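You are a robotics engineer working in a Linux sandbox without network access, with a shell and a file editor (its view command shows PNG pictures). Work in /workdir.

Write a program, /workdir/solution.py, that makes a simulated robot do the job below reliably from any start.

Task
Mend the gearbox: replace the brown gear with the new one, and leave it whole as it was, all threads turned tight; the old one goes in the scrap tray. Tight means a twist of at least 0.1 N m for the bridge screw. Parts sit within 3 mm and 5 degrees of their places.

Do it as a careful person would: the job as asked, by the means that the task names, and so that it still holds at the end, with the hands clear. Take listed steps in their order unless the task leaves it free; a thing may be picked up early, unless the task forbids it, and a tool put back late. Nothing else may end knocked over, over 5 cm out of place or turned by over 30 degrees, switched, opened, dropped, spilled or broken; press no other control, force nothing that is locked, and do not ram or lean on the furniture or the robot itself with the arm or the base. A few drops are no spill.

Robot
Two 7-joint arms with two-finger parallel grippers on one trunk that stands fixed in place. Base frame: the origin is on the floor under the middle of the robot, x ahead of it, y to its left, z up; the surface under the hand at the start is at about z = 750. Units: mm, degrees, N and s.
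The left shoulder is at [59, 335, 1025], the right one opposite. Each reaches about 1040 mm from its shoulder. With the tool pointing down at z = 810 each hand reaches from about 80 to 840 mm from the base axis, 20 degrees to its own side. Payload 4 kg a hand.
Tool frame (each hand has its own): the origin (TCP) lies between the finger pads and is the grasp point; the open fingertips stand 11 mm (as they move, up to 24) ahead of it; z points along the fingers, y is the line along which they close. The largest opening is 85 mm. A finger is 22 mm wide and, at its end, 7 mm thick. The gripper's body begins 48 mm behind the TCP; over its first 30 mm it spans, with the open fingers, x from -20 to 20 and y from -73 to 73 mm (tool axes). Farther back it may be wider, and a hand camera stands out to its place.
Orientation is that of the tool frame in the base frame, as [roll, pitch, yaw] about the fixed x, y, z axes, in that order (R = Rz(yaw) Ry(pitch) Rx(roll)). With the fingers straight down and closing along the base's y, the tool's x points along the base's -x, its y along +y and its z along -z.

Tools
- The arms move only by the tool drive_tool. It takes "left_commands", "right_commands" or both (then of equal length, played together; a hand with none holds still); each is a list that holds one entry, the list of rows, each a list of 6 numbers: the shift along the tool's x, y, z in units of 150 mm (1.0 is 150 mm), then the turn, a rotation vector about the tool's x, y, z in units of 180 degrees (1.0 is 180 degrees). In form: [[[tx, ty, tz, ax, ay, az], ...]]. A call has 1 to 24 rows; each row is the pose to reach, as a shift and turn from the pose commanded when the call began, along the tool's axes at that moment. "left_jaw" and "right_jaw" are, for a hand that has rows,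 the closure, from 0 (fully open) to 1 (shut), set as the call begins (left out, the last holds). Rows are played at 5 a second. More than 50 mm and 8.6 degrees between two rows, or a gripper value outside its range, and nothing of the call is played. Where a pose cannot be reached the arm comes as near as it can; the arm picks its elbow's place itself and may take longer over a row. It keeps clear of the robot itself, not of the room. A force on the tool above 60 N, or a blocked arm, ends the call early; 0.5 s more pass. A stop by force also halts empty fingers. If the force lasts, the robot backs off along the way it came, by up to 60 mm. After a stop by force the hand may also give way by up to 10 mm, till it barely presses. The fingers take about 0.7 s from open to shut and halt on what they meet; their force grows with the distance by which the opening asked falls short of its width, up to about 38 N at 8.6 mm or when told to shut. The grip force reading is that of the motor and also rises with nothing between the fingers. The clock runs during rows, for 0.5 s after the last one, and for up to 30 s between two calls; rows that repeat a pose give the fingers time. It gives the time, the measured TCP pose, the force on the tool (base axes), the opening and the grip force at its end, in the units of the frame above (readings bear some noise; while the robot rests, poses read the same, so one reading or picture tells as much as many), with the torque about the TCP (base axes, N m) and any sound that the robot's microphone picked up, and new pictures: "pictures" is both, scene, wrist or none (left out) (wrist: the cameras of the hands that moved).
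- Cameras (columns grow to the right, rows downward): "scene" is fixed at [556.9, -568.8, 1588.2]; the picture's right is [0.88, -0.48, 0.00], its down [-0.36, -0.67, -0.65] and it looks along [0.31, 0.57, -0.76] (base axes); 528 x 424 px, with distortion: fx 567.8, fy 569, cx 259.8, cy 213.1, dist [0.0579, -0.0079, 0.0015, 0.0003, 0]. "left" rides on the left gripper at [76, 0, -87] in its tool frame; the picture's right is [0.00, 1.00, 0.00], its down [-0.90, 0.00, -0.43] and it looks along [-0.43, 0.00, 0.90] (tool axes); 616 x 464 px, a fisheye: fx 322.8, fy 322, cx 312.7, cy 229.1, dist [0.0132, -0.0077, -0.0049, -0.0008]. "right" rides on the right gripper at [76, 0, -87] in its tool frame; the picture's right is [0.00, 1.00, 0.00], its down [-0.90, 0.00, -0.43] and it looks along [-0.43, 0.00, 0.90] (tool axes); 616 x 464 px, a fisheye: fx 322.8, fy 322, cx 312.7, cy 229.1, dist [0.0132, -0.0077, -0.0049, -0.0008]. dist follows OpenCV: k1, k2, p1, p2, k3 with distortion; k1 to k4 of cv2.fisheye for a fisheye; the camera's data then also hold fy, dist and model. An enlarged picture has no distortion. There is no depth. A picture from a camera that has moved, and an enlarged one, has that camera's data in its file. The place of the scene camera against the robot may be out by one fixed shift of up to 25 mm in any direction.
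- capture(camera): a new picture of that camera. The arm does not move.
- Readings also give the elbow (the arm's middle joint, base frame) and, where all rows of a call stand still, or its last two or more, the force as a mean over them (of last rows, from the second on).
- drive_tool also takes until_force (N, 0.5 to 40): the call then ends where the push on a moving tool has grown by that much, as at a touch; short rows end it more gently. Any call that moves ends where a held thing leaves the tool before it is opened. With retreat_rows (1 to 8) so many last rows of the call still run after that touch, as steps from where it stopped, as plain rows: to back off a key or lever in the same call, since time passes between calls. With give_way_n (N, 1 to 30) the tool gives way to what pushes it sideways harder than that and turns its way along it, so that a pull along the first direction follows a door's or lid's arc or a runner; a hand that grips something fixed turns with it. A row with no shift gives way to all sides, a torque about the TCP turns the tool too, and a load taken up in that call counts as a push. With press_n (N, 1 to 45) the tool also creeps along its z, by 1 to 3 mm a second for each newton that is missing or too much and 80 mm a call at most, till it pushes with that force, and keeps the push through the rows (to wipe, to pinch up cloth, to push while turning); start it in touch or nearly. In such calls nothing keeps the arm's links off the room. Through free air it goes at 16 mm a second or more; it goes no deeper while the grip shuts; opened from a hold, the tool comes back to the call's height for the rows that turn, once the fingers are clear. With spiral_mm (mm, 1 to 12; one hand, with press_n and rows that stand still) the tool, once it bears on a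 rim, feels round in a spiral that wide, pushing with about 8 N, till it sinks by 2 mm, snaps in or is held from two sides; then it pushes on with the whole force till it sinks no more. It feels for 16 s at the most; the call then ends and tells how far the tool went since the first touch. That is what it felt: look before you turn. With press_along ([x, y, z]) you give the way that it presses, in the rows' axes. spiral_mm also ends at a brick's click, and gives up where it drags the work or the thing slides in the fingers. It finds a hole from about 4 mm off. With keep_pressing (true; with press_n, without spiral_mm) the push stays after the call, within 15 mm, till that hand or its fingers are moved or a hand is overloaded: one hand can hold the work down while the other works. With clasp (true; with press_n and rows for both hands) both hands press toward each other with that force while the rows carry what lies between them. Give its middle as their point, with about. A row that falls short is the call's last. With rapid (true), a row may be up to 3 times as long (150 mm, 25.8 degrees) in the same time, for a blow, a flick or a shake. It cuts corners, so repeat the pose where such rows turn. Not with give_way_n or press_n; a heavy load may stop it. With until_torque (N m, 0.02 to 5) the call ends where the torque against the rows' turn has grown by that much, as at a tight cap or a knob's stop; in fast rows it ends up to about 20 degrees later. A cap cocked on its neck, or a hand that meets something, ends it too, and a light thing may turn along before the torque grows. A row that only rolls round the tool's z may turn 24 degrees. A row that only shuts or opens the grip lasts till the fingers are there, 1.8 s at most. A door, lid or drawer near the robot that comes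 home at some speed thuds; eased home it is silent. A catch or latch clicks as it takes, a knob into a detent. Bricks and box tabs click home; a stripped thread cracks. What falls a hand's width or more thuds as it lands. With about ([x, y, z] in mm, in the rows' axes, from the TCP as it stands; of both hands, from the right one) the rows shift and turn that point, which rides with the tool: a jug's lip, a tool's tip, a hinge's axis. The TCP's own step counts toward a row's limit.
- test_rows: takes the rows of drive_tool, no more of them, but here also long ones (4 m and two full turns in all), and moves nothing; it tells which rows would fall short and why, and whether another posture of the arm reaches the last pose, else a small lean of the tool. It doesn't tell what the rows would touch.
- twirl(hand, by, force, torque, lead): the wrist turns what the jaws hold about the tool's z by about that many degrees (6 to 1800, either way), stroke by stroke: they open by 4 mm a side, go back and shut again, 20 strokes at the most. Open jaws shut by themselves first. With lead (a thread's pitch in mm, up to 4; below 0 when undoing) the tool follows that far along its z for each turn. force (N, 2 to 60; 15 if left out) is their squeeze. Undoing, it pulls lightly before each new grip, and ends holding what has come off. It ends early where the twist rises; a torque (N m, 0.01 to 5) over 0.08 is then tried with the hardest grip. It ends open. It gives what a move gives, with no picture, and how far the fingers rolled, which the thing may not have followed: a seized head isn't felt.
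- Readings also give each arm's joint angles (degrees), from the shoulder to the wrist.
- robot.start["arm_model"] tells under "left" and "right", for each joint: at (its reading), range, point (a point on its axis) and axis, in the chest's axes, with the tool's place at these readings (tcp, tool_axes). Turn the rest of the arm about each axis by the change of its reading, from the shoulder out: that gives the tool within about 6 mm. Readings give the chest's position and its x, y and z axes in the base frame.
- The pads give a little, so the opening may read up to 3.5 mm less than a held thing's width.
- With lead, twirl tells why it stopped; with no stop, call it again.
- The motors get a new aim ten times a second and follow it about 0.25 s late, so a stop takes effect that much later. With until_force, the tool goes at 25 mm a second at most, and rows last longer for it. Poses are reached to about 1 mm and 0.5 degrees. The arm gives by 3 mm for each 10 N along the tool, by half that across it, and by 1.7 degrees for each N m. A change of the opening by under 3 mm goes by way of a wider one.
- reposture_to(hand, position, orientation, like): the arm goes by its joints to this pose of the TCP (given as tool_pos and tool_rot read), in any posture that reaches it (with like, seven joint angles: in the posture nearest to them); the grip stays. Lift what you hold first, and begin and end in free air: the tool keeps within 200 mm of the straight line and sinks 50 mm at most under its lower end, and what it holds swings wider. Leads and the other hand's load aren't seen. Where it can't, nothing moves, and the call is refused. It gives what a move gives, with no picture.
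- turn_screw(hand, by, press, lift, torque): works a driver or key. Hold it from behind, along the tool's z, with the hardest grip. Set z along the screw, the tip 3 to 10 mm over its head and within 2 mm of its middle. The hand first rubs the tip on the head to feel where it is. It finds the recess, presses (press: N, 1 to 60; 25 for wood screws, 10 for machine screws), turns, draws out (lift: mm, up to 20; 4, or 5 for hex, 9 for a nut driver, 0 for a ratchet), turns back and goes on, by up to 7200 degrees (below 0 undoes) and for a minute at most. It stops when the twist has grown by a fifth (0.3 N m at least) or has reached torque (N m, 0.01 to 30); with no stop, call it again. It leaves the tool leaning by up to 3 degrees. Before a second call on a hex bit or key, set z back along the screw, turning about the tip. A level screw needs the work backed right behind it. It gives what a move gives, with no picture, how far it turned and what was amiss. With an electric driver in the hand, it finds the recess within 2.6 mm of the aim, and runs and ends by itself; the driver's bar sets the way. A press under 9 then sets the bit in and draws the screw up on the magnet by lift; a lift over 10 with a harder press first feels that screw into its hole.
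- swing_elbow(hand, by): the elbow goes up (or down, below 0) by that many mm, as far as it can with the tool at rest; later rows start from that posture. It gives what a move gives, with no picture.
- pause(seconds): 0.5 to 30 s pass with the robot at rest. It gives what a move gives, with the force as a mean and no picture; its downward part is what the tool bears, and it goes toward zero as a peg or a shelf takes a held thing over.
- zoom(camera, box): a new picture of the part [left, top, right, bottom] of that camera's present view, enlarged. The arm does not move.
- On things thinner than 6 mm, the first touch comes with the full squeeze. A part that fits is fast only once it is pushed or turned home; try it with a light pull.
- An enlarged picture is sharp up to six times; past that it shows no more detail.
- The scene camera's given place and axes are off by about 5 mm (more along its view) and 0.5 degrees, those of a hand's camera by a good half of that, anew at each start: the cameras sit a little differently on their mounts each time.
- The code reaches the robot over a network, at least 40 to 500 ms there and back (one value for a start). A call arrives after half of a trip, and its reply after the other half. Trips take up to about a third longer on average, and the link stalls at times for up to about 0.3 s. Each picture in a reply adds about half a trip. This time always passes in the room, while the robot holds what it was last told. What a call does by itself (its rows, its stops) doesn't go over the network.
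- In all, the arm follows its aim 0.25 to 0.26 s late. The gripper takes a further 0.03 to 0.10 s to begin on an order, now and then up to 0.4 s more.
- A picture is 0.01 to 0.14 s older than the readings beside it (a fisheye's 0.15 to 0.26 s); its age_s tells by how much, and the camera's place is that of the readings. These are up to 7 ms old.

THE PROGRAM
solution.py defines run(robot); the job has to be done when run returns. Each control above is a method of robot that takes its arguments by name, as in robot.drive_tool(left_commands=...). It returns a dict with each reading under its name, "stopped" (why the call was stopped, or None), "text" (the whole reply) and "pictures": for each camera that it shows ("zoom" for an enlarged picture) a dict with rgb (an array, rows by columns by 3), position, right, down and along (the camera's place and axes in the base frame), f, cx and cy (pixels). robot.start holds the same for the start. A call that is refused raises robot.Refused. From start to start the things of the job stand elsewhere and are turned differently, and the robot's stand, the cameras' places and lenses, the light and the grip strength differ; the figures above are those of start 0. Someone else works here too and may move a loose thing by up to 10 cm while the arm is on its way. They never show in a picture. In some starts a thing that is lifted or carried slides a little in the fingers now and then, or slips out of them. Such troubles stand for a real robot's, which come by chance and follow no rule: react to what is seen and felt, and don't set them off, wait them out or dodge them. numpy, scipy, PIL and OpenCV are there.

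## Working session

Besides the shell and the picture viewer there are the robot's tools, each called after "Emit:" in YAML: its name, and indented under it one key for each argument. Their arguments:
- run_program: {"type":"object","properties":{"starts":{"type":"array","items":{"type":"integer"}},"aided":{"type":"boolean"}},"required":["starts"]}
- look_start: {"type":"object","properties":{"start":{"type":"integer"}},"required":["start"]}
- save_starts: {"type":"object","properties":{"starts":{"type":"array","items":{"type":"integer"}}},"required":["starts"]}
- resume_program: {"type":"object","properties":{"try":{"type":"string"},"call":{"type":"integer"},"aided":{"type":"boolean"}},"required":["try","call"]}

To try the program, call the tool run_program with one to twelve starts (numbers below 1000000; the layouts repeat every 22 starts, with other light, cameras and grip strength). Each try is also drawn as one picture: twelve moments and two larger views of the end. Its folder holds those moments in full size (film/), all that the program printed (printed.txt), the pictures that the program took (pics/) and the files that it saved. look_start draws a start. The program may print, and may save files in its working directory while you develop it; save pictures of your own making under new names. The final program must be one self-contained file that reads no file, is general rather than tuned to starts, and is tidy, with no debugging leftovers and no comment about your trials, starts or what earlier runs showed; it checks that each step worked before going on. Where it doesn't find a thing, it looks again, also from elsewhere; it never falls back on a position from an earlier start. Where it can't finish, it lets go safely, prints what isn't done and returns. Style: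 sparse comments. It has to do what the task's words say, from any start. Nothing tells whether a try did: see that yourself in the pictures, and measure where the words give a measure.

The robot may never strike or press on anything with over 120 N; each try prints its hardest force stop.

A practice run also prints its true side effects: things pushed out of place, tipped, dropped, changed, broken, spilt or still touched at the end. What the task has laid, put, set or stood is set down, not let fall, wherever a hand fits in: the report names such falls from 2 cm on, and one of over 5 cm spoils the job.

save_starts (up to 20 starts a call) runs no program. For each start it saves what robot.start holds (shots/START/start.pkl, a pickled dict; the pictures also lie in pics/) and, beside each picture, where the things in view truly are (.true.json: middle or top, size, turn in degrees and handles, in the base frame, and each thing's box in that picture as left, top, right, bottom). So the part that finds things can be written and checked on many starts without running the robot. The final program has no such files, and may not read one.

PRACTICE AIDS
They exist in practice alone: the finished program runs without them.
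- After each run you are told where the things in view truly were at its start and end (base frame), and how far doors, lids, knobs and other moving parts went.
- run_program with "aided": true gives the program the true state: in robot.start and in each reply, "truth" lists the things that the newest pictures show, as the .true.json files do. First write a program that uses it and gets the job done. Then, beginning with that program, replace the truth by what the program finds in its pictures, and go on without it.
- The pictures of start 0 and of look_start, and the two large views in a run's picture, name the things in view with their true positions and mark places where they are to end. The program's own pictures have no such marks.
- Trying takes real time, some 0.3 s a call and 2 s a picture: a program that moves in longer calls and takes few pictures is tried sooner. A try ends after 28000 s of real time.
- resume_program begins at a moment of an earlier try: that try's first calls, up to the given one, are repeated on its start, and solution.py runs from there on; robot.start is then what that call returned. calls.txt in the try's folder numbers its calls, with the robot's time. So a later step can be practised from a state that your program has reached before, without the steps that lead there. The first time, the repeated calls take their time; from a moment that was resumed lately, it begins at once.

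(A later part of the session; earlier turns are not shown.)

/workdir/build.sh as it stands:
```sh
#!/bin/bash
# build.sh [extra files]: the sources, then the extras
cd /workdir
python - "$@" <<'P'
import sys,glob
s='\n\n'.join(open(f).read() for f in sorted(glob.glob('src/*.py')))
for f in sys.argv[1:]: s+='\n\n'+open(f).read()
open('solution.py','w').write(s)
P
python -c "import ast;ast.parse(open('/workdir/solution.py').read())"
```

```bash
cd /workdir && cat src/e_job.py; cat dev.py
```

```text
STROKE = 312.0
SCREW_HEAD, SCREW_OPENING = 10.6, 16.0
TIGHT = 0.16  # N m, with a margin over what is asked
COARSE, FINE = (6, 5, 4, 3, 2, 1.5, 1, 0.7, 0.5, 0.4), (2.5, 1.8, 1.2, 0.8, 0.6, 0.5, 0.4)


class Job:
    def __init__(self, robot):
        self.left, self.right = Arm(robot, "left"), Arm(robot, "right")
        self.arm = self.right
        self.box = None
        self.places = {}  # where parts were last seen or put
        self.mounted = [OLD, BLUE]

    def steps(self):
        return [("find the gearbox", self.find_gearbox),
                ("undo the first screw", lambda: self.undo(SCREWS[1])),
                ("undo the second screw", lambda: self.undo(SCREWS[0])),
                ("lay the bridge aside", self.remove_bridge),
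                ("lay the blue gear aside", self.remove_blue),
                ("put the brown gear in the scrap tray", self.scrap_old),
                ("fit the new gear", lambda: self.install(NEW, self.right)),
                ("fit the blue gear", lambda: self.install(BLUE, self.left)),
                ("put the bridge back", self.replace_bridge),
                ("tighten the first screw", lambda: self.tighten(SCREWS[0])),
                ("tighten the second screw", lambda: self.tighten(SCREWS[1]))]

    # Seeing

    def use(self, arm):
        (self.left if arm is self.right else self.right).park()
        self.arm = arm
        if arm.box is None:
            self.survey(arm)
        return arm

    def find_gearbox(self):
        self.left.park()
        for x, y in ((620, -40), (620, -220), (560, 120), (480, -80), (760, -80)):
            self.right.travel(self.right.viewpoint(np.array([x, y, 850.0]), 280), 85, rest=1)
            view = self.right.capture()
            for pose, wide, long in red_oblongs(view, Pose((x, y, TABLE + 99)), 330):
                if 15 < wide < 42 and 135 < long < 190:
                    ends = [blueness(view.plan(pose @ Pose((0, s * OUTPUT_AXLE, -19)), 24, 2)[1]) > 0.4 for s in (1, -1)]
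                    self.box = pose.moved(0, UP * 180 * (ends[1].sum() > ends[0].sum()))
                    self.use(self.right)
                    return
        raise Mishap("no red bridge in sight")

    def survey(self, arm):
        """Three views of the whole gearbox give its pose and the error of this hand's camera mount."""
        middle, out = self.box.p, arm.outward(self.box.p)
        lean = np.linalg.norm(swing(-arm.viewpoint(middle, 195, out, 0).R[:, 2]))
        views = [arm.look(middle, 110, 195, out + aside, lean + more, out)
                 for aside, more in ((-70 * arm.side, 0), (0, 30), (70 * arm.side, 0))]
        arm.mount[:] = 0
        pose = fit(views, BRIDGE, self.box, (15, 15, 3, 0, 0, 5), (14, 11, 8, 6, 4, 3))[0]
        pose, share, mount = fit(views, GEARBOX, pose, (10, 10, 10, 0, 0, 5), COARSE, (2, 2, 4, 0.15, 0.15, 0.03))
        if share < 0.55:
            raise Mishap("the gearbox is not seen clearly")
        arm.mount[:], arm.box, self.box = mount, pose, pose

    def track(self, view, shape, others=()):
        """The gearbox has a little play in its nest, so it is measured anew before each fine move."""
        arm = self.arm
        others = list(others) + [(gear, arm.box @ gear.seat) for gear in self.mounted]
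        pose, share, _ = fit([view], shape, arm.box, (1.5, 1.5, 0.1, 0, 0, 0.5), (4, 3) + FINE, others=others)
        if share < 0.45:
            raise Mishap("the gearbox is not seen clearly")
        arm.box = pose

    def inspect(self, shape):
        arm = self.arm
        view = arm.look(arm.box.at(UP * -10), 100, 190, arm.box.yaw, 20)
        self.track(view, shape)
        return view

    def seated(self, view, gear):
        """The gear's pose if it sits home on its axle."""
        seat = self.arm.box @ gear.seat
        above = [(BLUE, self.arm.box @ BLUE.seat)] if gear is not BLUE and BLUE in self.mounted else []
        pose, share = locate_gear([view], gear, seat, 2, others=above)
        return pose if share > 0.45 and np.linalg.norm(pose.p - seat.p) < 3 and pose.tilt < 4 else None

    def find_gear(self, gear):
        arm = self.arm
        if gear in self.mounted:
            pose = self.seated(self.inspect(FRAME), gear)
            if pose is not None:
                return pose
            self.mounted.remove(gear)
        stations = [self.box.at([x, y * arm.side, BOARD_TOP]) for x, y in ((50, 190), (100, 0), (20, 330), (-90, 100), (50, -190))]
        for station in ([self.places[gear].p] if gear in self.places else []) + stations:
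            view = arm.look(station, 170, 280, self.box.yaw, 25)
            for place in gear_candidates(view, Pose(np.r_[station[:2], TABLE + 14]), 190, gear):
                pose, share = locate_gear([arm.zoom(place, 60)], gear, Pose(place - UP * gear.face), 12, 21, (3, 3, 5, 4, 4, 4))
                if share > 0.55:
                    self.places[gear] = pose
                    return pose
        raise Mishap(f"the {gear.name} is not in sight")

    def board_view(self):
        """A view of the board's free half, beside the motor's end of the gearbox."""
        plane = self.arm.box @ Pose((-30, 180, BOARD_TOP))
        return self.arm.look(plane.p, 160, 290, self.box.yaw, 25), plane

    def free_spot(self, radius):
        view, plane = self.board_view()
        points, bare, seen = bare_board(view, plane, 150)
        room = cv2.distanceTransform(np.pad(bare & seen, 1).astype(np.uint8), cv2.DIST_L2, 5)[1:-1, 1:-1]
        if room.max() < radius + 2:
            raise Mishap("no free place on the board")
        best = np.minimum(room, radius + 12) - 0.01 * np.linalg.norm(points - plane.p, axis=2)
        return points[np.unravel_index(best.argmax(), best.shape)]

    # Screws

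    def screw_pose(self, y, height):
        """Fingertips round a screw at a height above the bridge, as upright as the reach allows."""
        arm = self.arm
        head = arm.box.at([0, y, height])
        for lean in np.arange(0, 12, 0.5):
            R = attitude(heading_of(arm.aim.R), lean, arm.outward(head))
            pose = Pose(head - R[:, 2] * tip_reach(SCREW_HEAD), R)
            if arm.reaches(pose):
                break
        return pose

    def touch(self, y, gap, expected):
        """How far above the bridge, as it is seen, the fingertips meet something."""
        arm = self.arm
        arm.go(self.screw_pose(y, expected + 14), gap)
        if arm.go(self.screw_pose(y, expected + 4), step=2.5, until_force=4):
            arm.go(self.screw_pose(y, expected - 5), step=0.8, until_force=3)
        return arm.tool.p[2] - self.screw_pose(y, 0).p[2]

    def take_screw(self, y):
        """Bring the nearer hand's open fingers round a screw; gives the height at which they touch the bridge."""
        head = self.box.at([0, y, 0])
        arm = self.use(min((self.left, self.right), key=lambda a: np.linalg.norm(head - a.shoulder)))
        arm.travel(arm.within_reach(Pose(head + UP * 65, attitude(-25 * arm.side))), 85, rest=2)
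        self.track(arm.zoom(arm.box.at([0, y / 3, 0]), 110), GEARBOX)
        floor = self.touch(y, SCREW_OPENING, 0)
        if abs(floor) > 3:
            raise Mishap("the fingers did not come down beside the screw")
        arm.go(self.screw_pose(y, floor + 1.5))
        return floor

    def wind_back(self, way, y, height):
        """Open, and roll to where a stroke begins; way is 1 for tightening, -1 for undoing."""
        arm = self.arm
        sink = arm.aim.p[2] - self.screw_pose(y, height).p[2]
        arm.roll(-way * STROKE / 2 - arm.side * arm.wrist, sink, SCREW_OPENING)

    def leave_screw(self, y):
        self.arm.jaw(SCREW_OPENING)
        self.arm.go(self.screw_pose(y, 20))
        self.arm.roll(-self.arm.side * self.arm.wrist + 1e-3)

    def check_head(self):
        if abs(self.arm.gap - SCREW_HEAD) > 2:
            raise Mishap("the fingers do not hold the screw's head")

    def undo(self, y):
        """Turn a screw until it lifts freely, and leave it standing in the bridge."""
        floor, arm = self.take_screw(y), self.arm
        for stroke in range(14):
            self.wind_back(-1, y, floor + 0.7)
            arm.roll(-STROKE, -1.0, 0)
            self.check_head()
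            if stroke >= 6 and self.lifts_freely():
                return self.leave_screw(y)
        raise Mishap("the screw does not come free")

    def lifts_freely(self):
        arm, start = self.arm, self.arm.aim
        free = all(arm.go(start.moved(UP * rise), rest=4) and arm.force[2] > -1.5 for rise in (2, 3.5))
        arm.go(start.moved(UP * -0.5))
        return free

    def tighten(self, y):
        floor, arm = self.take_screw(y), self.arm
        for _ in range(16):
            self.wind_back(1, y, floor + 1.7)
            arm.jaw(0)
            self.check_head()
            if not arm.roll(STROKE, 1.2, until_torque=0.12) and self.holds_torque(y, floor):
                break
        else:
            raise Mishap("the screw does not draw tight")
        self.leave_screw(y)
        if self.touch(y, 0, floor + 4) - floor > 5.5:
            raise Mishap("the screw is tight but stands proud")
        arm.go(self.screw_pose(y, 20))

    def holds_torque(self, y, floor):
        """With a fresh grip, twist on in small steps until the screw bears the torque."""
        arm = self.arm
        arm.roll(-40, arm.aim.p[2] - self.screw_pose(y, floor + 0.7).p[2], SCREW_OPENING)
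        arm.play(np.zeros((4, 6)))
        idle = arm.torque[2]
        arm.jaw(0)
        for _ in range(12):
            arm.roll(3, rest=4)
            if arm.torque[2] - idle > TIGHT:
                return True
        return False

    # Carrying

    def clearance(self, tool, gap, spare):
        """How near the hand comes to the gearbox, the part spare apart."""
        box = self.arm.box
        points = (box.inv() @ tool).at(hand_points(gap))
        plate = (np.c_[abs(points[:, :2]), points[:, 2]] - [38, 88, PLATE_TOP]).max(1).min()
        return min([plate, FRAME.distance(points)] + [g.distance(points - g.seat.p) for g in self.mounted if g is not spare])

    def easiest(self, options, tool_of, part):
        """The option whose tool pose is within reach, clear of the gearbox, and nearest to pointing outward."""
        arm = self.arm

        def cost(option):
            tool = tool_of(option)
            askew = abs(wrap(heading_of(tool.R) - arm.outward(tool.p)))
            return (max(arm.stretch(tool.moved(UP * 35)) - REACH + 5, 0) + (askew / 45) ** 2 + np.degrees(np.arccos(-tool.R[2, 2])) / 12
                    + 0.6 * max(7 - self.clearance(tool, part.width + 9, part), 0))

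        return min(options, key=cost)

    def pick_gear(self, gear, pose, bound_for):
        """Take a gear by its pinion or hub; gives its pose in the tool's frame."""
        arm, on_axle = self.arm, gear in self.mounted
        out = attitude(arm.outward(bound_for)) @ attitude(0).T
        leans = [a for a in range(12, 40, 3) if arm.reaches(Pose(bound_for + UP * 50, out) @ gear.grip(0, a - 3))] or [39]
        grips = [gear.grip(h, a) for h in range(15, 360, 30 if gear.pinion else 15) for a in leans
                 if abs(wrap(pose.yaw + h - arm.outward(pose.p))) < 100]
        grip = self.easiest(grips, lambda g: pose @ g, gear)
        if not on_axle:
            arm.travel((pose @ grip).moved(UP * 60), 85, rest=2)
            again, share = locate_gear([arm.zoom(pose.at(UP * 12), 55)], gear, pose, 8, 7)
            if share < 0.5 or np.linalg.norm(again.p - pose.p) > 8:
                raise Mishap(f"the {gear.name} has moved")
            pose = again @ Pose.level((0, 0, 0), round((again.inv() @ pose).yaw / self.symmetry(gear)) * self.symmetry(gear))
        arm.travel(pose @ Pose(UP * 30) @ grip, gear.width + 9)
        arm.go(pose @ grip, step=2.5, until_force=5)
        if np.linalg.norm(arm.tool.p - (pose @ grip).p) > 3.5:
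            raise Mishap(f"the fingers met something above the {gear.name}")
        arm.close_on(gear)
        held = arm.tool.inv() @ pose
        if on_axle:
            if not arm.shift(UP * (AXLE_TOP - gear.seat.p[2] + 6), step=4, until_force=15):
                raise Mishap(f"the {gear.name} sticks on its axle")
            self.mounted.remove(gear)
        else:
            uphill = unit(UP - pose.R[:, 2] * pose.R[2, 2]) * 6 * (pose.tilt > 4)
            arm.shift(uphill + UP * 1.5, step=3)
            arm.shift(UP * 25, step=8)
        return held

    @staticmethod
    def symmetry(gear):
        return 90.0 if gear.pinion else 360.0 / gear.teeth

    def set_down(self, part, place, held):
        """Lower a part until it is borne, and let go; tells how far above its place that was."""
        arm = self.arm
        tool = place @ held.inv()
        arm.travel(tool.moved(UP * 25))
        if arm.go(tool.moved(UP * 5), step=4, until_force=5):
            arm.go(tool.moved(UP * -8), step=1.0, until_force=3)
        self.places[part] = arm.tool @ held
        arm.release()
        arm.shift(UP * 35)
        return self.places[part].p[2] - place.p[2]

    def lay_gear(self, gear, point, held):
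        place = self.easiest([Pose.level(point, yaw) for yaw in range(0, 360, 10)], lambda p: p @ held.inv(), gear)
        self.set_down(gear, place, held)

    def thread_on(self, tool, above, twists=()):
        """Lower a part from above its axle to the tool's seated pose; tells whether it got there."""
        arm = self.arm
        arm.settle(tool.moved(UP * (above + 3)))
        if not arm.go(tool.moved(UP * max(above - 7, -3)), step=1.0, until_force=7) and arm.tool.p[2] - tool.p[2] > above - 3:
            return False
        for twist in (tool,) + tuple(twists):
            left = arm.tool.p[2] - tool.p[2]
            if twist is not tool:
                arm.go(twist.moved(UP * (left + 1)))
            if above > 10:
                arm.go(twist.moved(UP * -3), step=1.4, until_force=7)
            if arm.tool.p[2] - tool.p[2] < 2:
                return True
        return False

    # Gears

    def remove_blue(self):
        self.use(self.left)
        spot = self.free_spot(BLUE.radius)
        self.lay_gear(BLUE, spot, self.pick_gear(BLUE, self.find_gear(BLUE), spot))

    def find_tray(self):
        arm = self.arm
        stations = [self.box.at([x, y, BOARD_TOP]) for x, y in ((30, 250), (30, 380), (120, 250), (-60, 250))]
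        for station in stations:
            view = arm.look(station - self.box.R[:, 0] * 70 * (arm.load is not None), 200, 290, self.box.yaw, 25)
            for pose, wide, long in red_oblongs(view, Pose(station + UP * 25), 200):
                if 88 < wide and long < 125:
                    return pose.moved(UP * -21)
        raise Mishap("the scrap tray is not in sight")

    def scrap_old(self):
        arm = self.use(self.left)
        held = self.pick_gear(OLD, self.find_gear(OLD), self.box.at([0, 330, BOARD_TOP]))
        tray = self.find_tray()
        self.lay_gear(OLD, tray.p, held)
        pose, share = locate_gear([arm.zoom(tray.p, 70)], OLD, self.places[OLD], 10)
        if share < 0.35 or np.linalg.norm(pose.p - tray.p) > 20:
            raise Mishap("the brown gear does not lie in the tray")

    def meshing_yaw(self, gear):
        """The turn, in the gearbox's frame, at which a gear's teeth fall between those of the pinion that drives it."""
        arm, view = self.arm, self.inspect(FRAME)
        if gear is NEW:
            score, pinion = best_ring(view, arm.box @ Pose((0, MOTOR_SHAFT, -29)), 2, 12, np.array([1.0, 0.0, -1.0]))
            pinion = pinion if score > 0.3 else None
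        else:
            pinion = self.seated(view, NEW)
        if pinion is None:
            raise Mishap("the driving pinion is not seen")
        return 90 - wrap(pinion.yaw - arm.box.yaw + 90, 30) * 12 / gear.teeth + 180 / gear.teeth

    def install(self, gear, arm):
        self.use(arm)
        mesh, pitch = self.meshing_yaw(gear), 360 / gear.teeth
        held = self.pick_gear(gear, self.find_gear(gear), arm.box.at(gear.seat.p))
        above = AXLE_TOP - gear.seat.p[2]

        def tool(yaw):
            return arm.box @ Pose.level(gear.seat.p, yaw) @ held.inv()

        yaw = self.easiest(mesh + pitch * np.arange(gear.teeth), tool, gear)
        for _ in range(5):
            arm.travel(tool(yaw).moved(UP * (above + 10)), rest=2)
            view = arm.zoom(arm.box.at(gear.seat.p + UP * 25), 95)
            pose, share = locate_gear([view], gear, view.tool @ held, 8, 14)
            if share < 0.45:
                raise Mishap(f"the {gear.name} is not seen between the fingers")
            self.track(view, FRAME, [(gear, pose)])
            yaw += pitch * round((held.inv() @ view.tool.inv() @ pose).yaw / pitch)
            held = view.tool.inv() @ pose
            if self.thread_on(tool(yaw), above, [tool(yaw + a) for a in (3, -3, 6)]):
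                break
            arm.shift(UP * (tool(yaw).p[2] + above + 10 - arm.aim.p[2]), step=6)
        else:
            raise Mishap(f"the {gear.name} does not go onto its axle")
        arm.release()
        arm.shift(UP * 35)
        self.mounted.append(gear)
        if self.seated(self.inspect(FRAME), gear) is None:
            raise Mishap(f"the {gear.name} does not sit home")

    # The bridge

    def pick_bridge(self, pose, bound_for):
        arm = self.arm
        for lean in range(18, 46, 3):
            R = attitude(-90, lean)
            grip = Pose([0, -15, 11 * np.sin(np.radians(lean)) - 11.3] - R[:, 2] * tip_reach(BRIDGE.width), R)
            if all(arm.reaches((p @ grip).moved(UP * 30)) for p in (pose, bound_for)):
                break
        arm.travel((pose @ grip).moved(UP * 45), 60, rest=2)
        pose, share, _ = fit([arm.zoom(pose.at([0, -15, 0]), 90)], BRIDGE, pose, (3, 3, 0.3, 0, 0, 2), COARSE)
        if share < 0.5:
            raise Mishap("the bridge has moved")
        arm.go((pose @ grip).moved(UP * 22), BRIDGE.width + 10)
        arm.go(pose @ grip, step=2.0, until_force=4)
        if np.linalg.norm(arm.tool.p - (pose @ grip).p) > 3.5:
            raise Mishap("the fingers met something above the bridge")
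        arm.close_on(BRIDGE)
        held = arm.tool.inv() @ pose
        if not arm.shift(UP * 20, step=1.5, until_force=10):
            arm.go(pose @ held.inv(), step=1.5, until_force=10)
            arm.release()
            raise Mishap("the bridge is held down")
        return held

    def remove_bridge(self):
        arm = self.use(self.left)
        view, plane = self.board_view()
        rests = find_rests(view, plane.moved(UP * 8), 150)
        if rests is None:
            raise Mishap("the bridge's rests are not in sight")
        place = Pose(rests + UP * 6, arm.box.R)
        self.set_down(BRIDGE, place, self.pick_bridge(arm.box, place))

    def replace_bridge(self):
        arm = self.use(self.left)
        held = self.pick_bridge(self.places[BRIDGE], arm.box)
        for _ in range(5):
            arm.travel((arm.box @ held.inv()).moved(UP * 19), rest=2)
            view = arm.zoom(arm.box.at([0, -20, 0]), 95)
            pose, share, _ = fit([view], BRIDGE, view.tool @ held, (3, 3, 2, 2, 0.05, 1), COARSE)
            if share < 0.5:
                raise Mishap("the bridge is not seen between the fingers")
            self.track(view, FRAME, [(BRIDGE, pose)])
            held = view.tool.inv() @ pose
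            if self.thread_on(arm.box @ held.inv(), 6):
                break
            arm.shift(UP * 14, step=4)
        else:
            raise Mishap("the bridge does not go onto the axles")
        arm.release()
        arm.shift(UP * 35)
        self.inspect(GEARBOX)


def run(robot):
    job = Job(robot)
    for name, step in job.steps():
        step()
    job.arm.park()
import pickle,glob,os
for f in sorted(glob.glob('/workdir/src/[a-d]*.py')): exec(open(f).read())
np.set_printoptions(precision=2,suppress=True,linewidth=200)
def load(run,mounts=None):
    L=pickle.load(open(glob.glob(f'/workdir/runs/{run:03d}_*/log.pkl')[0],'rb'))
    mounts=mounts or {'left':np.zeros(6),'right':np.zeros(6)}
    V=[]
    for l in L:
        v=View(l['pic'],mounts[l['hand']],Pose(l['p'],l['R']),l['gap']); v.tag=l.get('tag'); v.truth=l.get('truth'); V.append(v)
    return V
def draw(v,shape,pose,k=2,edges=True):
    im=cv2.resize(v.rgb[:,:,::-1].astype(np.uint8),None,fx=k,fy=k,interpolation=cv2.INTER_CUBIC)
    e=find_edges(v,shape,pose,0.5)
    for u,w in zip(v.project(pose.at(e[0])),e[3]): cv2.circle(im,tuple(np.round(((u+.5)*k-.5)*8).astype(int)),8,(0,255,0) if w>0.3 else (255,0,255),-1,cv2.LINE_AA,3)
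    return im
def grid(ims,out,cols=3):
    h=max(i.shape[0] for i in ims); w=max(i.shape[1] for i in ims)
    ims=[np.pad(i,((0,h-i.shape[0]),(0,w-i.shape[1]),(0,0))) for i in ims]
    while len(ims)%cols: ims.append(ims[0]*0)
    cv2.imwrite('/workdir/v/'+out+'.png',np.vstack([np.hstack(ims[i:i+cols]) for i in range(0,len(ims),cols)]))
def show(p): return f"{p.p} yaw {p.yaw:.2f} tilt {p.tilt:.2f} {swing(p.R[:,2])[:2]}"

def pics(name,own=False):
    mounts={'left':np.zeros(6),'right':np.zeros(6)}; V=[]
    for f in sorted(glob.glob(glob.glob(f'/workdir/runs/{name}')[0]+'/pic[0-9]*.pkl')):
        l=pickle.load(open(f,'rb')); v=View(l['pic'],l['mount'] if own else mounts[l['hand']],Pose(l['p'],l['R']),l['gap']); v.hand=l['hand']
        v.truth={t['name']:t for t in l['truth'] or []}; V.append(v)
    return V
def bgr(v): return v.rgb[:,:,::-1].astype(np.uint8)
```

```bash
cd /workdir && ./build.sh devhook.py
```

```text
(no output)
```

Emit:
run_program:
  starts: [0,2,14,17,4,8]

```text
start 0: the program crashed; ended at 515 s after 228 calls; force stops 0; side effects: drive bridge is still touched; picture: runs/011_start0/film.png
truly, at the start (base frame, mm): new gear middle [728.0, -194.0, 772.0], turned 78.0 degrees; blue output gear middle [646.0, -56.0, 832.0], turned 3.0 degrees; red bearing bridge middle [646.0, -22.0, 852.0], turned -90.0 degrees; bridge screw middle [646.0, 50.0, 844.0], turned -90.0 degrees; bridge screw middle [646.0, -94.0, 844.0], turned -90.0 degrees; brown gear middle [646.0, -18.0, 827.0], turned 84.0 degrees; drive scrap top [640.0, 242.0, 762.0], turned -90.0 degrees; yellow cross screwdriver middle [572.0, -210.0, 773.0], turned -90.0 degrees; scrap tray middle [640.0, 242.0, 770.0], turned -90.0 degrees; gearbox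 frame middle [646.0, -22.0, 803.0], turned -90.0 degrees; repair board middle [620.0, -20.0, 759.0], turned -90.0 degrees; ball bearing middle [785.0, -200.0, 753.0], turned -90.0 degrees; tight bore of the green idler wheel middle [800.0, -260.0, 758.0], slid to 0.0 (shut 0.0, open 5.0); green idler wheel middle [800.0, -260.0, 756.0], turned -90.0 degrees; parts scale tare button middle [789.0, -115.0, 769.0], slid to -0.0 (shut 0.0, open 2.0)
truly, at the end (base frame, mm): new gear middle [651.0, -25.0, 830.0], turned 139.0 degrees; blue output gear middle [653.0, -63.0, 836.0], turned -4.0 degrees; red bearing bridge middle [652.0, -28.0, 872.0], turned -87.0 degrees; bridge screw middle [655.0, -101.0, 865.0], turned -60.0 degrees; brown gear middle [642.0, 241.0, 777.0], turned 130.0 degrees; drive scrap top [640.0, 242.0, 762.0], turned -90.0 degrees; gearbox frame middle [651.0, -30.0, 806.0], turned -86.0 degrees; repair board middle [620.0, -20.0, 759.0], turned -90.0 degrees; parts scale tare button middle [789.0, -115.0, 769.0], slid to -0.0 (shut 0.0, open 2.0); yellow cross screwdriver middle [572.0, -210.0, 773.0], turned -90.0 degrees; ball bearing middle [785.0, -200.0, 753.0], turned -90.0 degrees; parts scale middle [875.0, -60.0, 759.0], turned -90.0 degrees; parts tray middle [825.0, 165.0, 760.0], turned -90.0 degrees; tight bore of the green idler wheel middle [800.0, -260.0, 758.0], slid to 0.0 (shut 0.0, open 5.0); green idler wheel middle [800.0, -260.0, 756.0], turned -90.0 degrees; scrap tray middle [640.0, 242.0, 770.0], turned -90.0 degrees
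truly, parts that move: tight bore of the green idler wheel slides from 0 (shut) to 5 (open) mm: 0 at the start, 0 to 0 on the way, 0 at the end; parts scale tare button slides from 0 (shut) to 2 (open) mm: -0 at the start, -0 to -0 on the way, -0 at the end
0: 24s; 1: 107s; 2: 122s; 3: 28s; 4: 30s; 5: 29s; 6: 51s; 7: 49s; Traceback (most recent call last):
  File "<frozen runpy>", line 203, in _run_module_as_main
  File "<frozen runpy>", line 88, in _run_code
  File "solution.py", line 1120, in run
    _run(spy)
    ~~~~^^^^^
  File "solution.py", line 1034, in run
    step()
    ~~~~^^
  File "solution.py", line 1103, in g
    t = r.last['time_s']; f(); print(f"{i}: {r.last['time_s'] - t:.0f}s", end='; ')
                          ~^^
  File "solution.py", line 1025, in replace_bridge
    raise Mishap("the bridge does not go onto the axles")
<run_path>.Mishap: the bridge does not go onto the axles

start 2: the program crashed; ended at 446 s after 201 calls; force stops 0; side effects: drive output is still touched; picture: runs/011_start2/film.png
truly, at the start (base frame, mm): new gear middle [749.0, -130.0, 773.0], turned -104.0 degrees; blue output gear middle [696.0, 44.0, 832.0], turned 3.0 degrees; red bearing bridge middle [696.0, 78.0, 852.0], turned -90.0 degrees; bridge screw middle [696.0, 150.0, 844.0], turned -90.0 degrees; bridge screw middle [696.0, 6.0, 844.0], turned -90.0 degrees; brown gear middle [696.0, 82.0, 827.0], turned 84.0 degrees; drive scrap top [690.0, 342.0, 762.0], turned -90.0 degrees; yellow cross screwdriver middle [622.0, -110.0, 773.0], turned -90.0 degrees; scrap tray middle [690.0, 342.0, 770.0], turned -90.0 degrees; gearbox frame middle [696.0, 78.0, 803.0], turned -90.0 degrees; repair board middle [670.0, 80.0, 759.0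], turned -90.0 degrees; ball bearing middle [835.0, -100.0, 753.0], turned -90.0 degrees; green idler wheel middle [850.0, -160.0, 756.0], turned -90.0 degrees; parts scale tare button middle [839.0, -15.0, 769.0], slid to -0.0 (shut 0.0, open 2.0)
truly, at the end (base frame, mm): new gear middle [696.0, 82.0, 827.0], turned -45.0 degrees; blue output gear middle [697.0, 39.0, 867.0], turned -21.0 degrees; red bearing bridge middle [622.0, 199.0, 775.0], turned -90.0 degrees; bridge screw middle [621.0, 272.0, 767.0], turned -57.0 degrees; bridge screw middle [621.0, 127.0, 767.0], turned -64.0 degrees; brown gear middle [690.0, 339.0, 777.0], turned 141.0 degrees; drive scrap top [691.0, 341.0, 762.0], turned -90.0 degrees; gearbox frame middle [697.0, 77.0, 803.0], turned -90.0 degrees; repair board middle [671.0, 79.0, 759.0], turned -90.0 degrees; parts scale tare button middle [839.0, -15.0, 769.0], slid to -0.0 (shut 0.0, open 2.0); yellow cross screwdriver middle [622.0, -111.0, 773.0], turned -90.0 degrees; ball bearing middle [835.0, -100.0, 753.0], turned -90.0 degrees; parts scale middle [925.0, 40.0, 759.0], turned -90.0 degrees; tight bore of the green idler wheel middle [850.0, -160.0, 758.0], slid to 0.0 (shut 0.0, open 5.0); green idler wheel middle [850.0, -160.0, 756.0], turned -90.0 degrees; parts tray middle [875.0, 265.0, 760.0], turned -90.0 degrees
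truly, parts that move: parts scale tare button slides from 0 (shut) to 2 (open) mm: -0 at the start, -0 to -0 on the way, -0 at the end; tight bore of the green idler wheel slides from 0 (shut) to 5 (open) mm: 0 at the start, 0 to 0 on the way, 0 at the end
0: 22s; 1: 125s; 2: 107s; 3: 27s; 4: 27s; 5: 26s; 6: 45s; Traceback (most recent call last):
  File "<frozen runpy>", line 203, in _run_module_as_main
  File "<frozen runpy>", line 88, in _run_code
  File "solution.py", line 1120, in run
    _run(spy)
    ~~~~^^^^^
  File "solution.py", line 1034, in run
    step()
    ~~~~^^
  File "solution.py", line 1103, in g
    t = r.last['time_s']; f(); print(f"{i}: {r.last['time_s'] - t:.0f}s", end='; ')
                          ~^^
  File "solution.py", line 635, in <lambda>
    ("fit the blue gear", lambda: self.install(BLUE, self.left)),
                                  ~~~~~~~~~~~~^^^^^^^^^^^^^^^^^
  File "solution.py", line 969, in install
    raise Mishap(f"the {gear.name} does not go onto its axle")
<run_path>.Mishap: the blue gear does not go onto its axle

start 14: the program crashed; ended at 154 s after 52 calls; force stops 0; side effects: drive screw0 is still touched; picture: runs/011_start14/film.png
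truly, at the start (base frame, mm): new gear middle [738.0, -77.0, 770.0], turned -162.0 degrees; blue output gear middle [646.0, -106.0, 832.0], turned 3.0 degrees; red bearing bridge middle [646.0, -72.0, 852.0], turned -90.0 degrees; bridge screw middle [646.0, 0.0, 844.0], turned -90.0 degrees; bridge screw middle [646.0, -144.0, 844.0], turned -90.0 degrees; brown gear middle [646.0, -68.0, 827.0], turned 84.0 degrees; drive scrap top [640.0, 192.0, 762.0], turned -90.0 degrees; scrap tray middle [640.0, 192.0, 770.0], turned -90.0 degrees; gearbox frame middle [646.0, -72.0, 803.0], turned -90.0 degrees; repair board middle [620.0, -70.0, 759.0], turned -90.0 degrees; yellow cross screwdriver middle [572.0, -260.0, 773.0], turned -90.0 degrees; parts tray middle [825.0, 115.0, 760.0], turned -90.0 degrees; thumb nut middle [800.0, 310.0, 764.0], turned -63.0 degrees; clamp plate middle [800.0, 310.0, 762.0], turned -63.0 degrees
truly, at the end (base frame, mm): new gear middle [738.0, -77.0, 770.0], turned -162.0 degrees; blue output gear middle [645.0, -106.0, 832.0], turned 3.0 degrees; red bearing bridge middle [646.0, -72.0, 852.0], turned -90.0 degrees; bridge screw middle [646.0, 0.0, 845.0], turned 133.0 degrees; bridge screw middle [645.0, -144.0, 850.0], turned -77.0 degrees; brown gear middle [646.0, -68.0, 827.0], turned 83.0 degrees; drive scrap top [640.0, 192.0, 762.0], turned -90.0 degrees; gearbox frame middle [646.0, -72.0, 803.0], turned -90.0 degrees; repair board middle [620.0, -70.0, 759.0], turned -90.0 degrees; scrap tray middle [640.0, 192.0, 770.0], turned -90.0 degrees; parts scale tare button middle [789.0, -165.0, 769.0], slid to -0.0 (shut 0.0, open 2.0); parts tray middle [825.0, 115.0, 760.0], turned -90.0 degrees; parts scale middle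 [875.0, -110.0, 759.0], turned -90.0 degrees; yellow cross screwdriver middle [572.0, -260.0, 773.0], turned -90.0 degrees; ball bearing middle [785.0, -250.0, 753.0], turned -90.0 degrees; thumb nut middle [800.0, 310.0, 764.0], turned -63.0 degrees
truly, parts that move: parts scale tare button slides from 0 (shut) to 2 (open) mm: -0 at the start, -0 to -0 on the way, -0 at the end; tight bore of the green idler wheel slides from 0 (shut) to 5 (open) mm: 0 at the start, 0 to 0 on the way, 0 at the end
0: 22s; 1: 99s; Traceback (most recent call last):
  File "<frozen runpy>", line 203, in _run_module_as_main
  File "<frozen runpy>", line 88, in _run_code
  File "solution.py", line 1120, in run
    _run(spy)
    ~~~~^^^^^
  File "solution.py", line 1034, in run
    step()
    ~~~~^^
  File "solution.py", line 1103, in g
    t = r.last['time_s']; f(); print(f"{i}: {r.last['time_s'] - t:.0f}s", end='; ')
                          ~^^
  File "solution.py", line 630, in <lambda>
    ("undo the second screw", lambda: self.undo(SCREWS[0])),
                                      ~~~~~~~~~^^^^^^^^^^^
  File "solution.py", line 782, in undo
    self.check_head()
    ~~~~~~~~~~~~~~~^^
  File "solution.py", line 774, in check_head
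    raise Mishap("the fingers do not hold the screw's head")
<run_path>.Mishap: the fingers do not hold the screw's head

start 17: the program crashed; ended at 590 s after 247 calls; force stops 0; side effects: drive screw0 is still touched; picture: runs/011_start17/film.png
truly, at the start (base frame, mm): new gear middle [744.0, -274.0, 773.0], turned 32.0 degrees; blue output gear middle [696.0, -156.0, 832.0], turned 3.0 degrees; red bearing bridge middle [696.0, -122.0, 852.0], turned -90.0 degrees; bridge screw middle [696.0, -50.0, 844.0], turned -90.0 degrees; bridge screw middle [696.0, -194.0, 844.0], turned -90.0 degrees; brown gear middle [696.0, -118.0, 827.0], turned 84.0 degrees; drive scrap top [690.0, 142.0, 762.0], turned -90.0 degrees; scrap tray middle [690.0, 142.0, 770.0], turned -90.0 degrees; yellow cross screwdriver middle [622.0, -310.0, 773.0], turned -90.0 degrees; gearbox frame middle [696.0, -122.0, 803.0], turned -90.0 degrees; repair board middle [670.0, -120.0, 759.0], turned -90.0 degrees
truly, at the end (base frame, mm): new gear middle [695.0, -118.0, 827.0], turned 71.0 degrees; blue output gear middle [695.0, -156.0, 832.0], turned -5.0 degrees; red bearing bridge middle [695.0, -122.0, 852.0], turned -90.0 degrees; bridge screw middle [695.0, -50.0, 844.0], turned -61.0 degrees; bridge screw middle [695.0, -194.0, 850.0], turned -45.0 degrees; brown gear middle [686.0, 144.0, 777.0], turned 120.0 degrees; drive scrap top [690.0, 142.0, 762.0], turned -90.0 degrees; gearbox frame middle [695.0, -122.0, 803.0], turned -90.0 degrees; repair board middle [670.0, -120.0, 759.0], turned -90.0 degrees; scrap tray middle [690.0, 142.0, 770.0], turned -90.0 degrees; parts scale tare button middle [839.0, -215.0, 769.0], slid to -0.0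 (shut 0.0, open 2.0); parts tray middle [875.0, 65.0, 760.0], turned -90.0 degrees; yellow cross screwdriver middle [622.0, -310.0, 773.0], turned -90.0 degrees; parts scale middle [925.0, -160.0, 759.0], turned -90.0 degrees; ball bearing middle [835.0, -300.0, 753.0], turned -90.0 degrees; tight bore of the green idler wheel middle [850.0, -360.0, 758.0], slid to 0.0 (shut 0.0, open 5.0)
truly, parts that move: parts scale tare button slides from 0 (shut) to 2 (open) mm: -0 at the start, -0 to -0 on the way, -0 at the end; tight bore of the green idler wheel slides from 0 (shut) to 5 (open) mm: 0 at the start, 0 to 0 on the way, 0 at the end
0: 22s; 1: 104s; 2: 108s; 3: 43s; 4: 30s; 5: 27s; 6: 45s; 7: 44s; 8: 32s; Traceback (most recent call last):
  File "<frozen runpy>", line 203, in _run_module_as_main
  File "<frozen runpy>", line 88, in _run_code
  File "solution.py", line 1120, in run
    _run(spy)
    ~~~~^^^^^
  File "solution.py", line 1034, in run
    step()
    ~~~~^^
  File "solution.py", line 1103, in g
    t = r.last['time_s']; f(); print(f"{i}: {r.last['time_s'] - t:.0f}s", end='; ')
                          ~^^
  File "solution.py", line 637, in <lambda>
    ("tighten the first screw", lambda: self.tighten(SCREWS[0])),
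                                        ~~~~~~~~~~~~^^^^^^^^^^^
  File "solution.py", line 798, in tighten
    self.check_head()
    ~~~~~~~~~~~~~~~^^
  File "solution.py", line 774, in check_head
    raise Mishap("the fingers do not hold the screw's head")
<run_path>.Mishap: the fingers do not hold the screw's head

start 4: the program crashed; ended at 138 s after 45 calls; force stops 0; side effects: drive screw0 is still touched; picture: runs/011_start4/film.png
truly, at the start (base frame, mm): new gear middle [663.0, -268.0, 773.0], turned -57.0 degrees; blue output gear middle [596.0, -106.0, 832.0], turned 3.0 degrees; red bearing bridge middle [596.0, -72.0, 852.0], turned -90.0 degrees; bridge screw middle [596.0, 0.0, 844.0], turned -90.0 degrees; bridge screw middle [596.0, -144.0, 844.0], turned -90.0 degrees; brown gear middle [596.0, -68.0, 827.0], turned 84.0 degrees; drive scrap top [590.0, 192.0, 762.0], turned -90.0 degrees; yellow cross screwdriver middle [522.0, -260.0, 773.0], turned -90.0 degrees; gearbox frame middle [596.0, -72.0, 803.0], turned -90.0 degrees; repair board middle [570.0, -70.0, 759.0], turned -90.0 degrees; scrap tray middle [590.0, 192.0, 770.0], turned -90.0 degrees; ball bearing middle [735.0, -250.0, 753.0], turned -90.0 degrees; tight bore of the green idler wheel middle [750.0, -310.0, 758.0], slid to 0.0 (shut 0.0, open 5.0); green idler wheel middle [750.0, -310.0, 756.0], turned -90.0 degrees; parts scale tare button middle [739.0, -165.0, 769.0], slid to -0.0 (shut 0.0, open 2.0)
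truly, at the end (base frame, mm): new gear middle [663.0, -268.0, 773.0], turned -57.0 degrees; blue output gear middle [596.0, -106.0, 832.0], turned 3.0 degrees; red bearing bridge middle [596.0, -72.0, 852.0], turned -90.0 degrees; bridge screw middle [596.0, 0.0, 845.0], turned 73.0 degrees; bridge screw middle [595.0, -144.0, 850.0], turned -70.0 degrees; brown gear middle [596.0, -68.0, 827.0], turned 84.0 degrees; drive scrap top [590.0, 192.0, 762.0], turned -90.0 degrees; gearbox frame middle [596.0, -72.0, 803.0], turned -90.0 degrees; repair board middle [570.0, -70.0, 759.0], turned -90.0 degrees; scrap tray middle [590.0, 192.0, 770.0], turned -90.0 degrees; parts scale tare button middle [739.0, -165.0, 769.0], slid to -0.0 (shut 0.0, open 2.0); parts tray middle [775.0, 115.0, 760.0], turned -90.0 degrees; parts scale middle [825.0, -110.0, 759.0], turned -90.0 degrees; yellow cross screwdriver middle [522.0, -260.0, 773.0], turned -90.0 degrees; ball bearing middle [735.0, -250.0, 753.0], turned -90.0 degrees; thumb nut middle [750.0, 310.0, 764.0], turned -63.0 degrees
truly, parts that move: tight bore of the green idler wheel slides from 0 (shut) to 5 (open) mm: 0 at the start, 0 to 0 on the way, 0 at the end; parts scale tare button slides from 0 (shut) to 2 (open) mm: -0 at the start, -0 to -0 on the way, -0 at the end
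0: 22s; 1: 98s; Traceback (most recent call last):
  File "<frozen runpy>", line 203, in _run_module_as_main
  File "<frozen runpy>", line 88, in _run_code
  File "solution.py", line 1120, in run
    _run(spy)
    ~~~~^^^^^
  File "solution.py", line 1034, in run
    step()
    ~~~~^^
  File "solution.py", line 1103, in g
    t = r.last['time_s']; f(); print(f"{i}: {r.last['time_s'] - t:.0f}s", end='; ')
                          ~^^
  File "solution.py", line 630, in <lambda>
    ("undo the second screw", lambda: self.undo(SCREWS[0])),
                                      ~~~~~~~~~^^^^^^^^^^^
  File "solution.py", line 781, in undo
    arm.roll(-STROKE, -1.0, 0)
    ~~~~~~~~^^^^^^^^^^^^^^^^^^
  File "solution.py", line 174, in roll
    return self.play(np.outer(share, [0, 0, sink, 0, 0, angle]), gap, **options)
           ~~~~~~~~~^^^^^^^^^^^^^^^^^^^^^^^^^^^^^^^^^^^^^^^^^^^^^^^^^^^^^^^^^^^^
  File "solution.py", line 1061, in play
    ok = _play(s, rows, gap, **k); r = s.robot.last
  File "solution.py", line 147, in play
    raise Mishap(self.stopped)
<run_path>.Mishap: stopped in row 13 (right hand): the held thing left the tool; the commanded pose is now the measured one

start 8: the program crashed; ended at 419 s after 193 calls; force stops 0; side effects: drive output is still touched; picture: runs/011_start8/film.png
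truly, at the start (base frame, mm): new gear middle [706.0, -166.0, 773.0], turned 171.0 degrees; blue output gear middle [646.0, -6.0, 832.0], turned 3.0 degrees; red bearing bridge middle [646.0, 28.0, 852.0], turned -90.0 degrees; bridge screw middle [646.0, 100.0, 844.0], turned -90.0 degrees; bridge screw middle [646.0, -44.0, 844.0], turned -90.0 degrees; brown gear middle [646.0, 32.0, 827.0], turned 84.0 degrees; drive scrap top [640.0, 292.0, 762.0], turned -90.0 degrees; yellow cross screwdriver middle [572.0, -160.0, 773.0], turned -90.0 degrees; gearbox frame middle [646.0, 28.0, 803.0], turned -90.0 degrees; repair board middle [620.0, 30.0, 759.0], turned -90.0 degrees; ball bearing middle [785.0, -150.0, 753.0], turned -90.0 degrees; green idler wheel middle [800.0, -210.0, 756.0], turned -90.0 degrees; scrap tray middle [640.0, 292.0, 770.0], turned -90.0 degrees; parts scale tare button middle [789.0, -65.0, 769.0], slid to -0.0 (shut 0.0, open 2.0)
truly, at the end (base frame, mm): new gear middle [645.0, 32.0, 827.0], turned -135.0 degrees; blue output gear middle [647.0, -2.0, 868.0], turned 7.0 degrees; red bearing bridge middle [570.0, 149.0, 775.0], turned -90.0 degrees; bridge screw middle [570.0, 222.0, 767.0], turned -63.0 degrees; bridge screw middle [569.0, 78.0, 767.0], turned -84.0 degrees; brown gear middle [640.0, 293.0, 777.0], turned 130.0 degrees; drive scrap top [640.0, 292.0, 762.0], turned -90.0 degrees; gearbox frame middle [646.0, 28.0, 803.0], turned -90.0 degrees; repair board middle [620.0, 30.0, 759.0], turned -90.0 degrees; parts scale tare button middle [789.0, -65.0, 769.0], slid to -0.0 (shut 0.0, open 2.0); yellow cross screwdriver middle [572.0, -160.0, 773.0], turned -90.0 degrees; ball bearing middle [785.0, -150.0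, 753.0], turned -90.0 degrees; parts scale middle [875.0, -10.0, 759.0], turned -90.0 degrees; tight bore of the green idler wheel middle [800.0, -210.0, 758.0], slid to 0.0 (shut 0.0, open 5.0); green idler wheel middle [800.0, -210.0, 756.0], turned -90.0 degrees; parts tray middle [825.0, 215.0, 760.0], turned -90.0 degrees
truly, parts that move: parts scale tare button slides from 0 (shut) to 2 (open) mm: -0 at the start, -0 to -0 on the way, -0 at the end; tight bore of the green idler wheel slides from 0 (shut) to 5 (open) mm: 0 at the start, 0 to 0 on the way, 0 at the end
0: 22s; 1: 104s; 2: 114s; 3: 25s; 4: 28s; 5: 27s; 6: 41s; Traceback (most recent call last):
  File "<frozen runpy>", line 203, in _run_module_as_main
  File "<frozen runpy>", line 88, in _run_code
  File "solution.py", line 1120, in run
    _run(spy)
    ~~~~^^^^^
  File "solution.py", line 1034, in run
    step()
    ~~~~^^
  File "solution.py", line 1103, in g
    t = r.last['time_s']; f(); print(f"{i}: {r.last['time_s'] - t:.0f}s", end='; ')
                          ~^^
  File "solution.py", line 635, in <lambda>
    ("fit the blue gear", lambda: self.install(BLUE, self.left)),
                                  ~~~~~~~~~~~~^^^^^^^^^^^^^^^^^
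  File "solution.py", line 969, in install
    raise Mishap(f"the {gear.name} does not go onto its axle")
<run_path>.Mishap: the blue gear does not go onto its axle
```

```bash
cd /workdir && ls runs | tail -8 && for s in 4 14; do echo == $s; grep -n "STEP 2" runs/011_start$s/log.txt; sed -n '/STEP 2/,$p' runs/011_start$s/log.txt | cut -c1-260; done
```

```text
010_start19
010_start2
011_start0
011_start14
011_start17
011_start2
011_start4
011_start8
== 4
42:STEP 2 undo the second screw after call 36
STEP 2 undo the second screw after call 36
 #37 121.0 r n1 [ 595.8 -144.7  909.9] e [-0.12 -0.61 -0.06] [ 0.1  0.  -0.1] F [ 0.6 -0.5  0.2] T [ 0.01 -0.01  0.  ] gap 16.3 0.1 q [-18  69  54]  
 #38 123.0 r n7 [596.6   1.1 912.5] e [ 0.09  0.87 -0.36] [0.1 0.  0.2] F [-0.2 -0.8 -0.2] T [0.   0.01 0.02] gap 85.2 0.1 q [-26  80   7]  
 #39 picture 5 right
    fit GEARBOX [595.53 -72.1  848.06] yaw -0.38 tilt [0. 0.] moved [-0.71 -0.45  0.02] 0.81  in tool [-32.79  65.54  63.95]
 #40 124.5 r n1 [596.4  -0.1 886. ] e [ 0.29 -0.   -0.16] [ 0.   0.2 -0.1] F [-1.  -0.2 -0.4] T [ 0.   -0.03  0.  ] gap 16.1 0.1 q [-26  77   8]  
 #41 125.9 r n4 [595.8   0.2 876.8] e [-0.16  0.23  0.46] [ 0.   0.2 -0.1] F [0.6 0.2 0.5] T [ 0.03 -0.01  0.01] gap 16.1 0.1 q [-26  75   8] {'until_force': 4} 
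 #42 127.8 r n12 [596.1  -1.1 873.1] e [ 0.12 -1.04  0.02] [-0.1  0.1 -0.1] F [0.  0.3 1.3] T [-0.02  0.   -0.03] gap 16.1 0.0 q [-26  75   8] {'until_force': 3} ["stopped in row 7 (right hand): the force on the tool changed by as much as was asked; the comman
 #43 128.6 r n1 [595.   -0.4 874.3] e [-1.01 -0.3  -0.3 ] [-0.1  0.2 -0.1] F [ 0.5  0.3 -0.3] T [-0.01 -0.03 -0.02] gap 16.1 0.1 q [-26  75   8]  
 #44 132.5 r n10 [595.5   0.  874.1] e [-0.51  0.1   0.3 ] [-0.2 -0.3 -0. ] F [-0.1  0.   0.2] T [-0.01 -0.02  0.01] gap 16.1 0.0 q [ -62   90 -140]  
== 14
42:STEP 2 undo the second screw after call 36
STEP 2 undo the second screw after call 36
 #37 122.0 r n1 [ 644.5 -143.5  910.8] e [-0.14  0.34  0.5 ] [0.  0.  0.1] F [ 0.1 -0.2  0.3] T [-0.02  0.04  0.  ] gap 15.6 0.0 q [-23  76  47]  
 #38 124.1 r n7 [ 431.  -328.7  999.1] e [ 0.71  0.92 -0.64] [-0.1 -0.2  0. ] F [-0.1  0.1  0.2] T [-0.01  0.01 -0.01] gap 15.6 0.1 q [-11  56  39]  
 #39 127.5 l n13 [644.4 -58.4 948.4] e [-1.24 -1.52  1.05] [-0.  -0.2  0.1] F [-1.1 -0.2 -0.7] T [0.01 0.02 0.01] gap 85.1 0.0 q [18 94 67]  
 #40 picture 5 left
 #41 130.8 l n13 [591.6 -33.8 925.7] e [-0.81  0.26  1.24] [-0.2 -0.1 -0.1] F [-0.7  0.7  1. ] T [ 0.01 -0.01  0.  ] gap 85.1 0.0 q [ 7 19 -6]  
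 #42 picture 6 left
 #43 134.1 l n13 [629.4 -77.1 947.7] e [-0.15 -1.06  0.57] [ 0.   0.  -0.1] F [ 0.5 -0.6 -0.3] T [ 0.01 -0.02 -0.03] gap 85.1 0.1 q [-11  94 -68]  
 #44 picture 7 left
    fit BRIDGE [645.55 -69.63 852.81] yaw -0.06 tilt [0. 0.] moved [0.04 2.46 4.39] 0.27  in tool [ 9.54  2.74 95.69]
    fit GEARBOX [645.97 -70.89 847.81] yaw -0.24 tilt [0. 0.] moved [ 0.42 -1.27 -5.  ] 0.78 [ 2.72 -1.56  2.11 -0.11 -0.25 -0.01] in tool [ 10.58   2.28 100.74]
 #45 137.4 l n11 [644.4   0.  914.9] e [-1.13  0.07  1.22] [-0.1  0.1 -0.1] F [ 0.  -0.4  0.2] T [0.01 0.02 0.04] gap 85.1 0.0 q [-2 86 -3]  
 #46 picture 8 left
    fit GEARBOX [645.45 -71.71 847.87] yaw -0.28 tilt [0. 0.] moved [-0.52 -0.81  0.06] 0.64  in tool [30.72 66.78 67.36]
 #47 138.8 l n1 [643.6   0.4 887.3] e [-1.81  0.09  1.05] [-0.2 -0.1  0. ] F [-0.1 -0.3 -0.2] T [-0.02  0.01  0.  ] gap 16.2 0.1 q [-2 81 -3]  
 #48 140.4 l n5 [645.4   0.4 876.7] e [-0.33  0.09  0.56] [-0.2 -0.   0. ] F [-0.6  0.3  0.9] T [ 0.   -0.01  0.01] gap 16.2 0.0 q [-2 80 -3] {'until_force': 4} 
 #49 142.6 l n12 [645.9   0.2 873.1] e [ 0.15 -0.1  -0.  ] [-0.2 -0.   0. ] F [-0.2 -0.2  1.2] T [ 0.02 -0.01  0.02] gap 16.2 0.0 q [-2 80 -3] {'until_force': 3} ["stopped in row 8 (left hand): the force on the tool changed by as much as was asked; the command
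 #50 143.3 l n1 [645.8   0.2 873.9] e [ 0.   -0.09 -0.7 ] [-0.3 -0.1  0. ] F [-1.1  0.2  0.2] T [-0.01 -0.01  0.01] gap 16.2 0.1 q [-2 80 -3]  
 #51 147.2 l n10 [645.7   1.  874.5] e [-0.1   0.71  0.7 ] [ 0.1 -0.1 -0.2] F [ 0.4 -0.5 -0.2] T [0.   0.01 0.  ] gap 16.2 0.1 q [ 46  87 138]  
 #52 153.6 l n16 [645.3   0.2 877.2] e [-0.5  -0.09  2.4 ] [-0.   0.   0.2] F [0.  0.2 3.3] T [0.03 0.08 0.02] gap 0.1 15.1 q [ -43   87 -141]  
```

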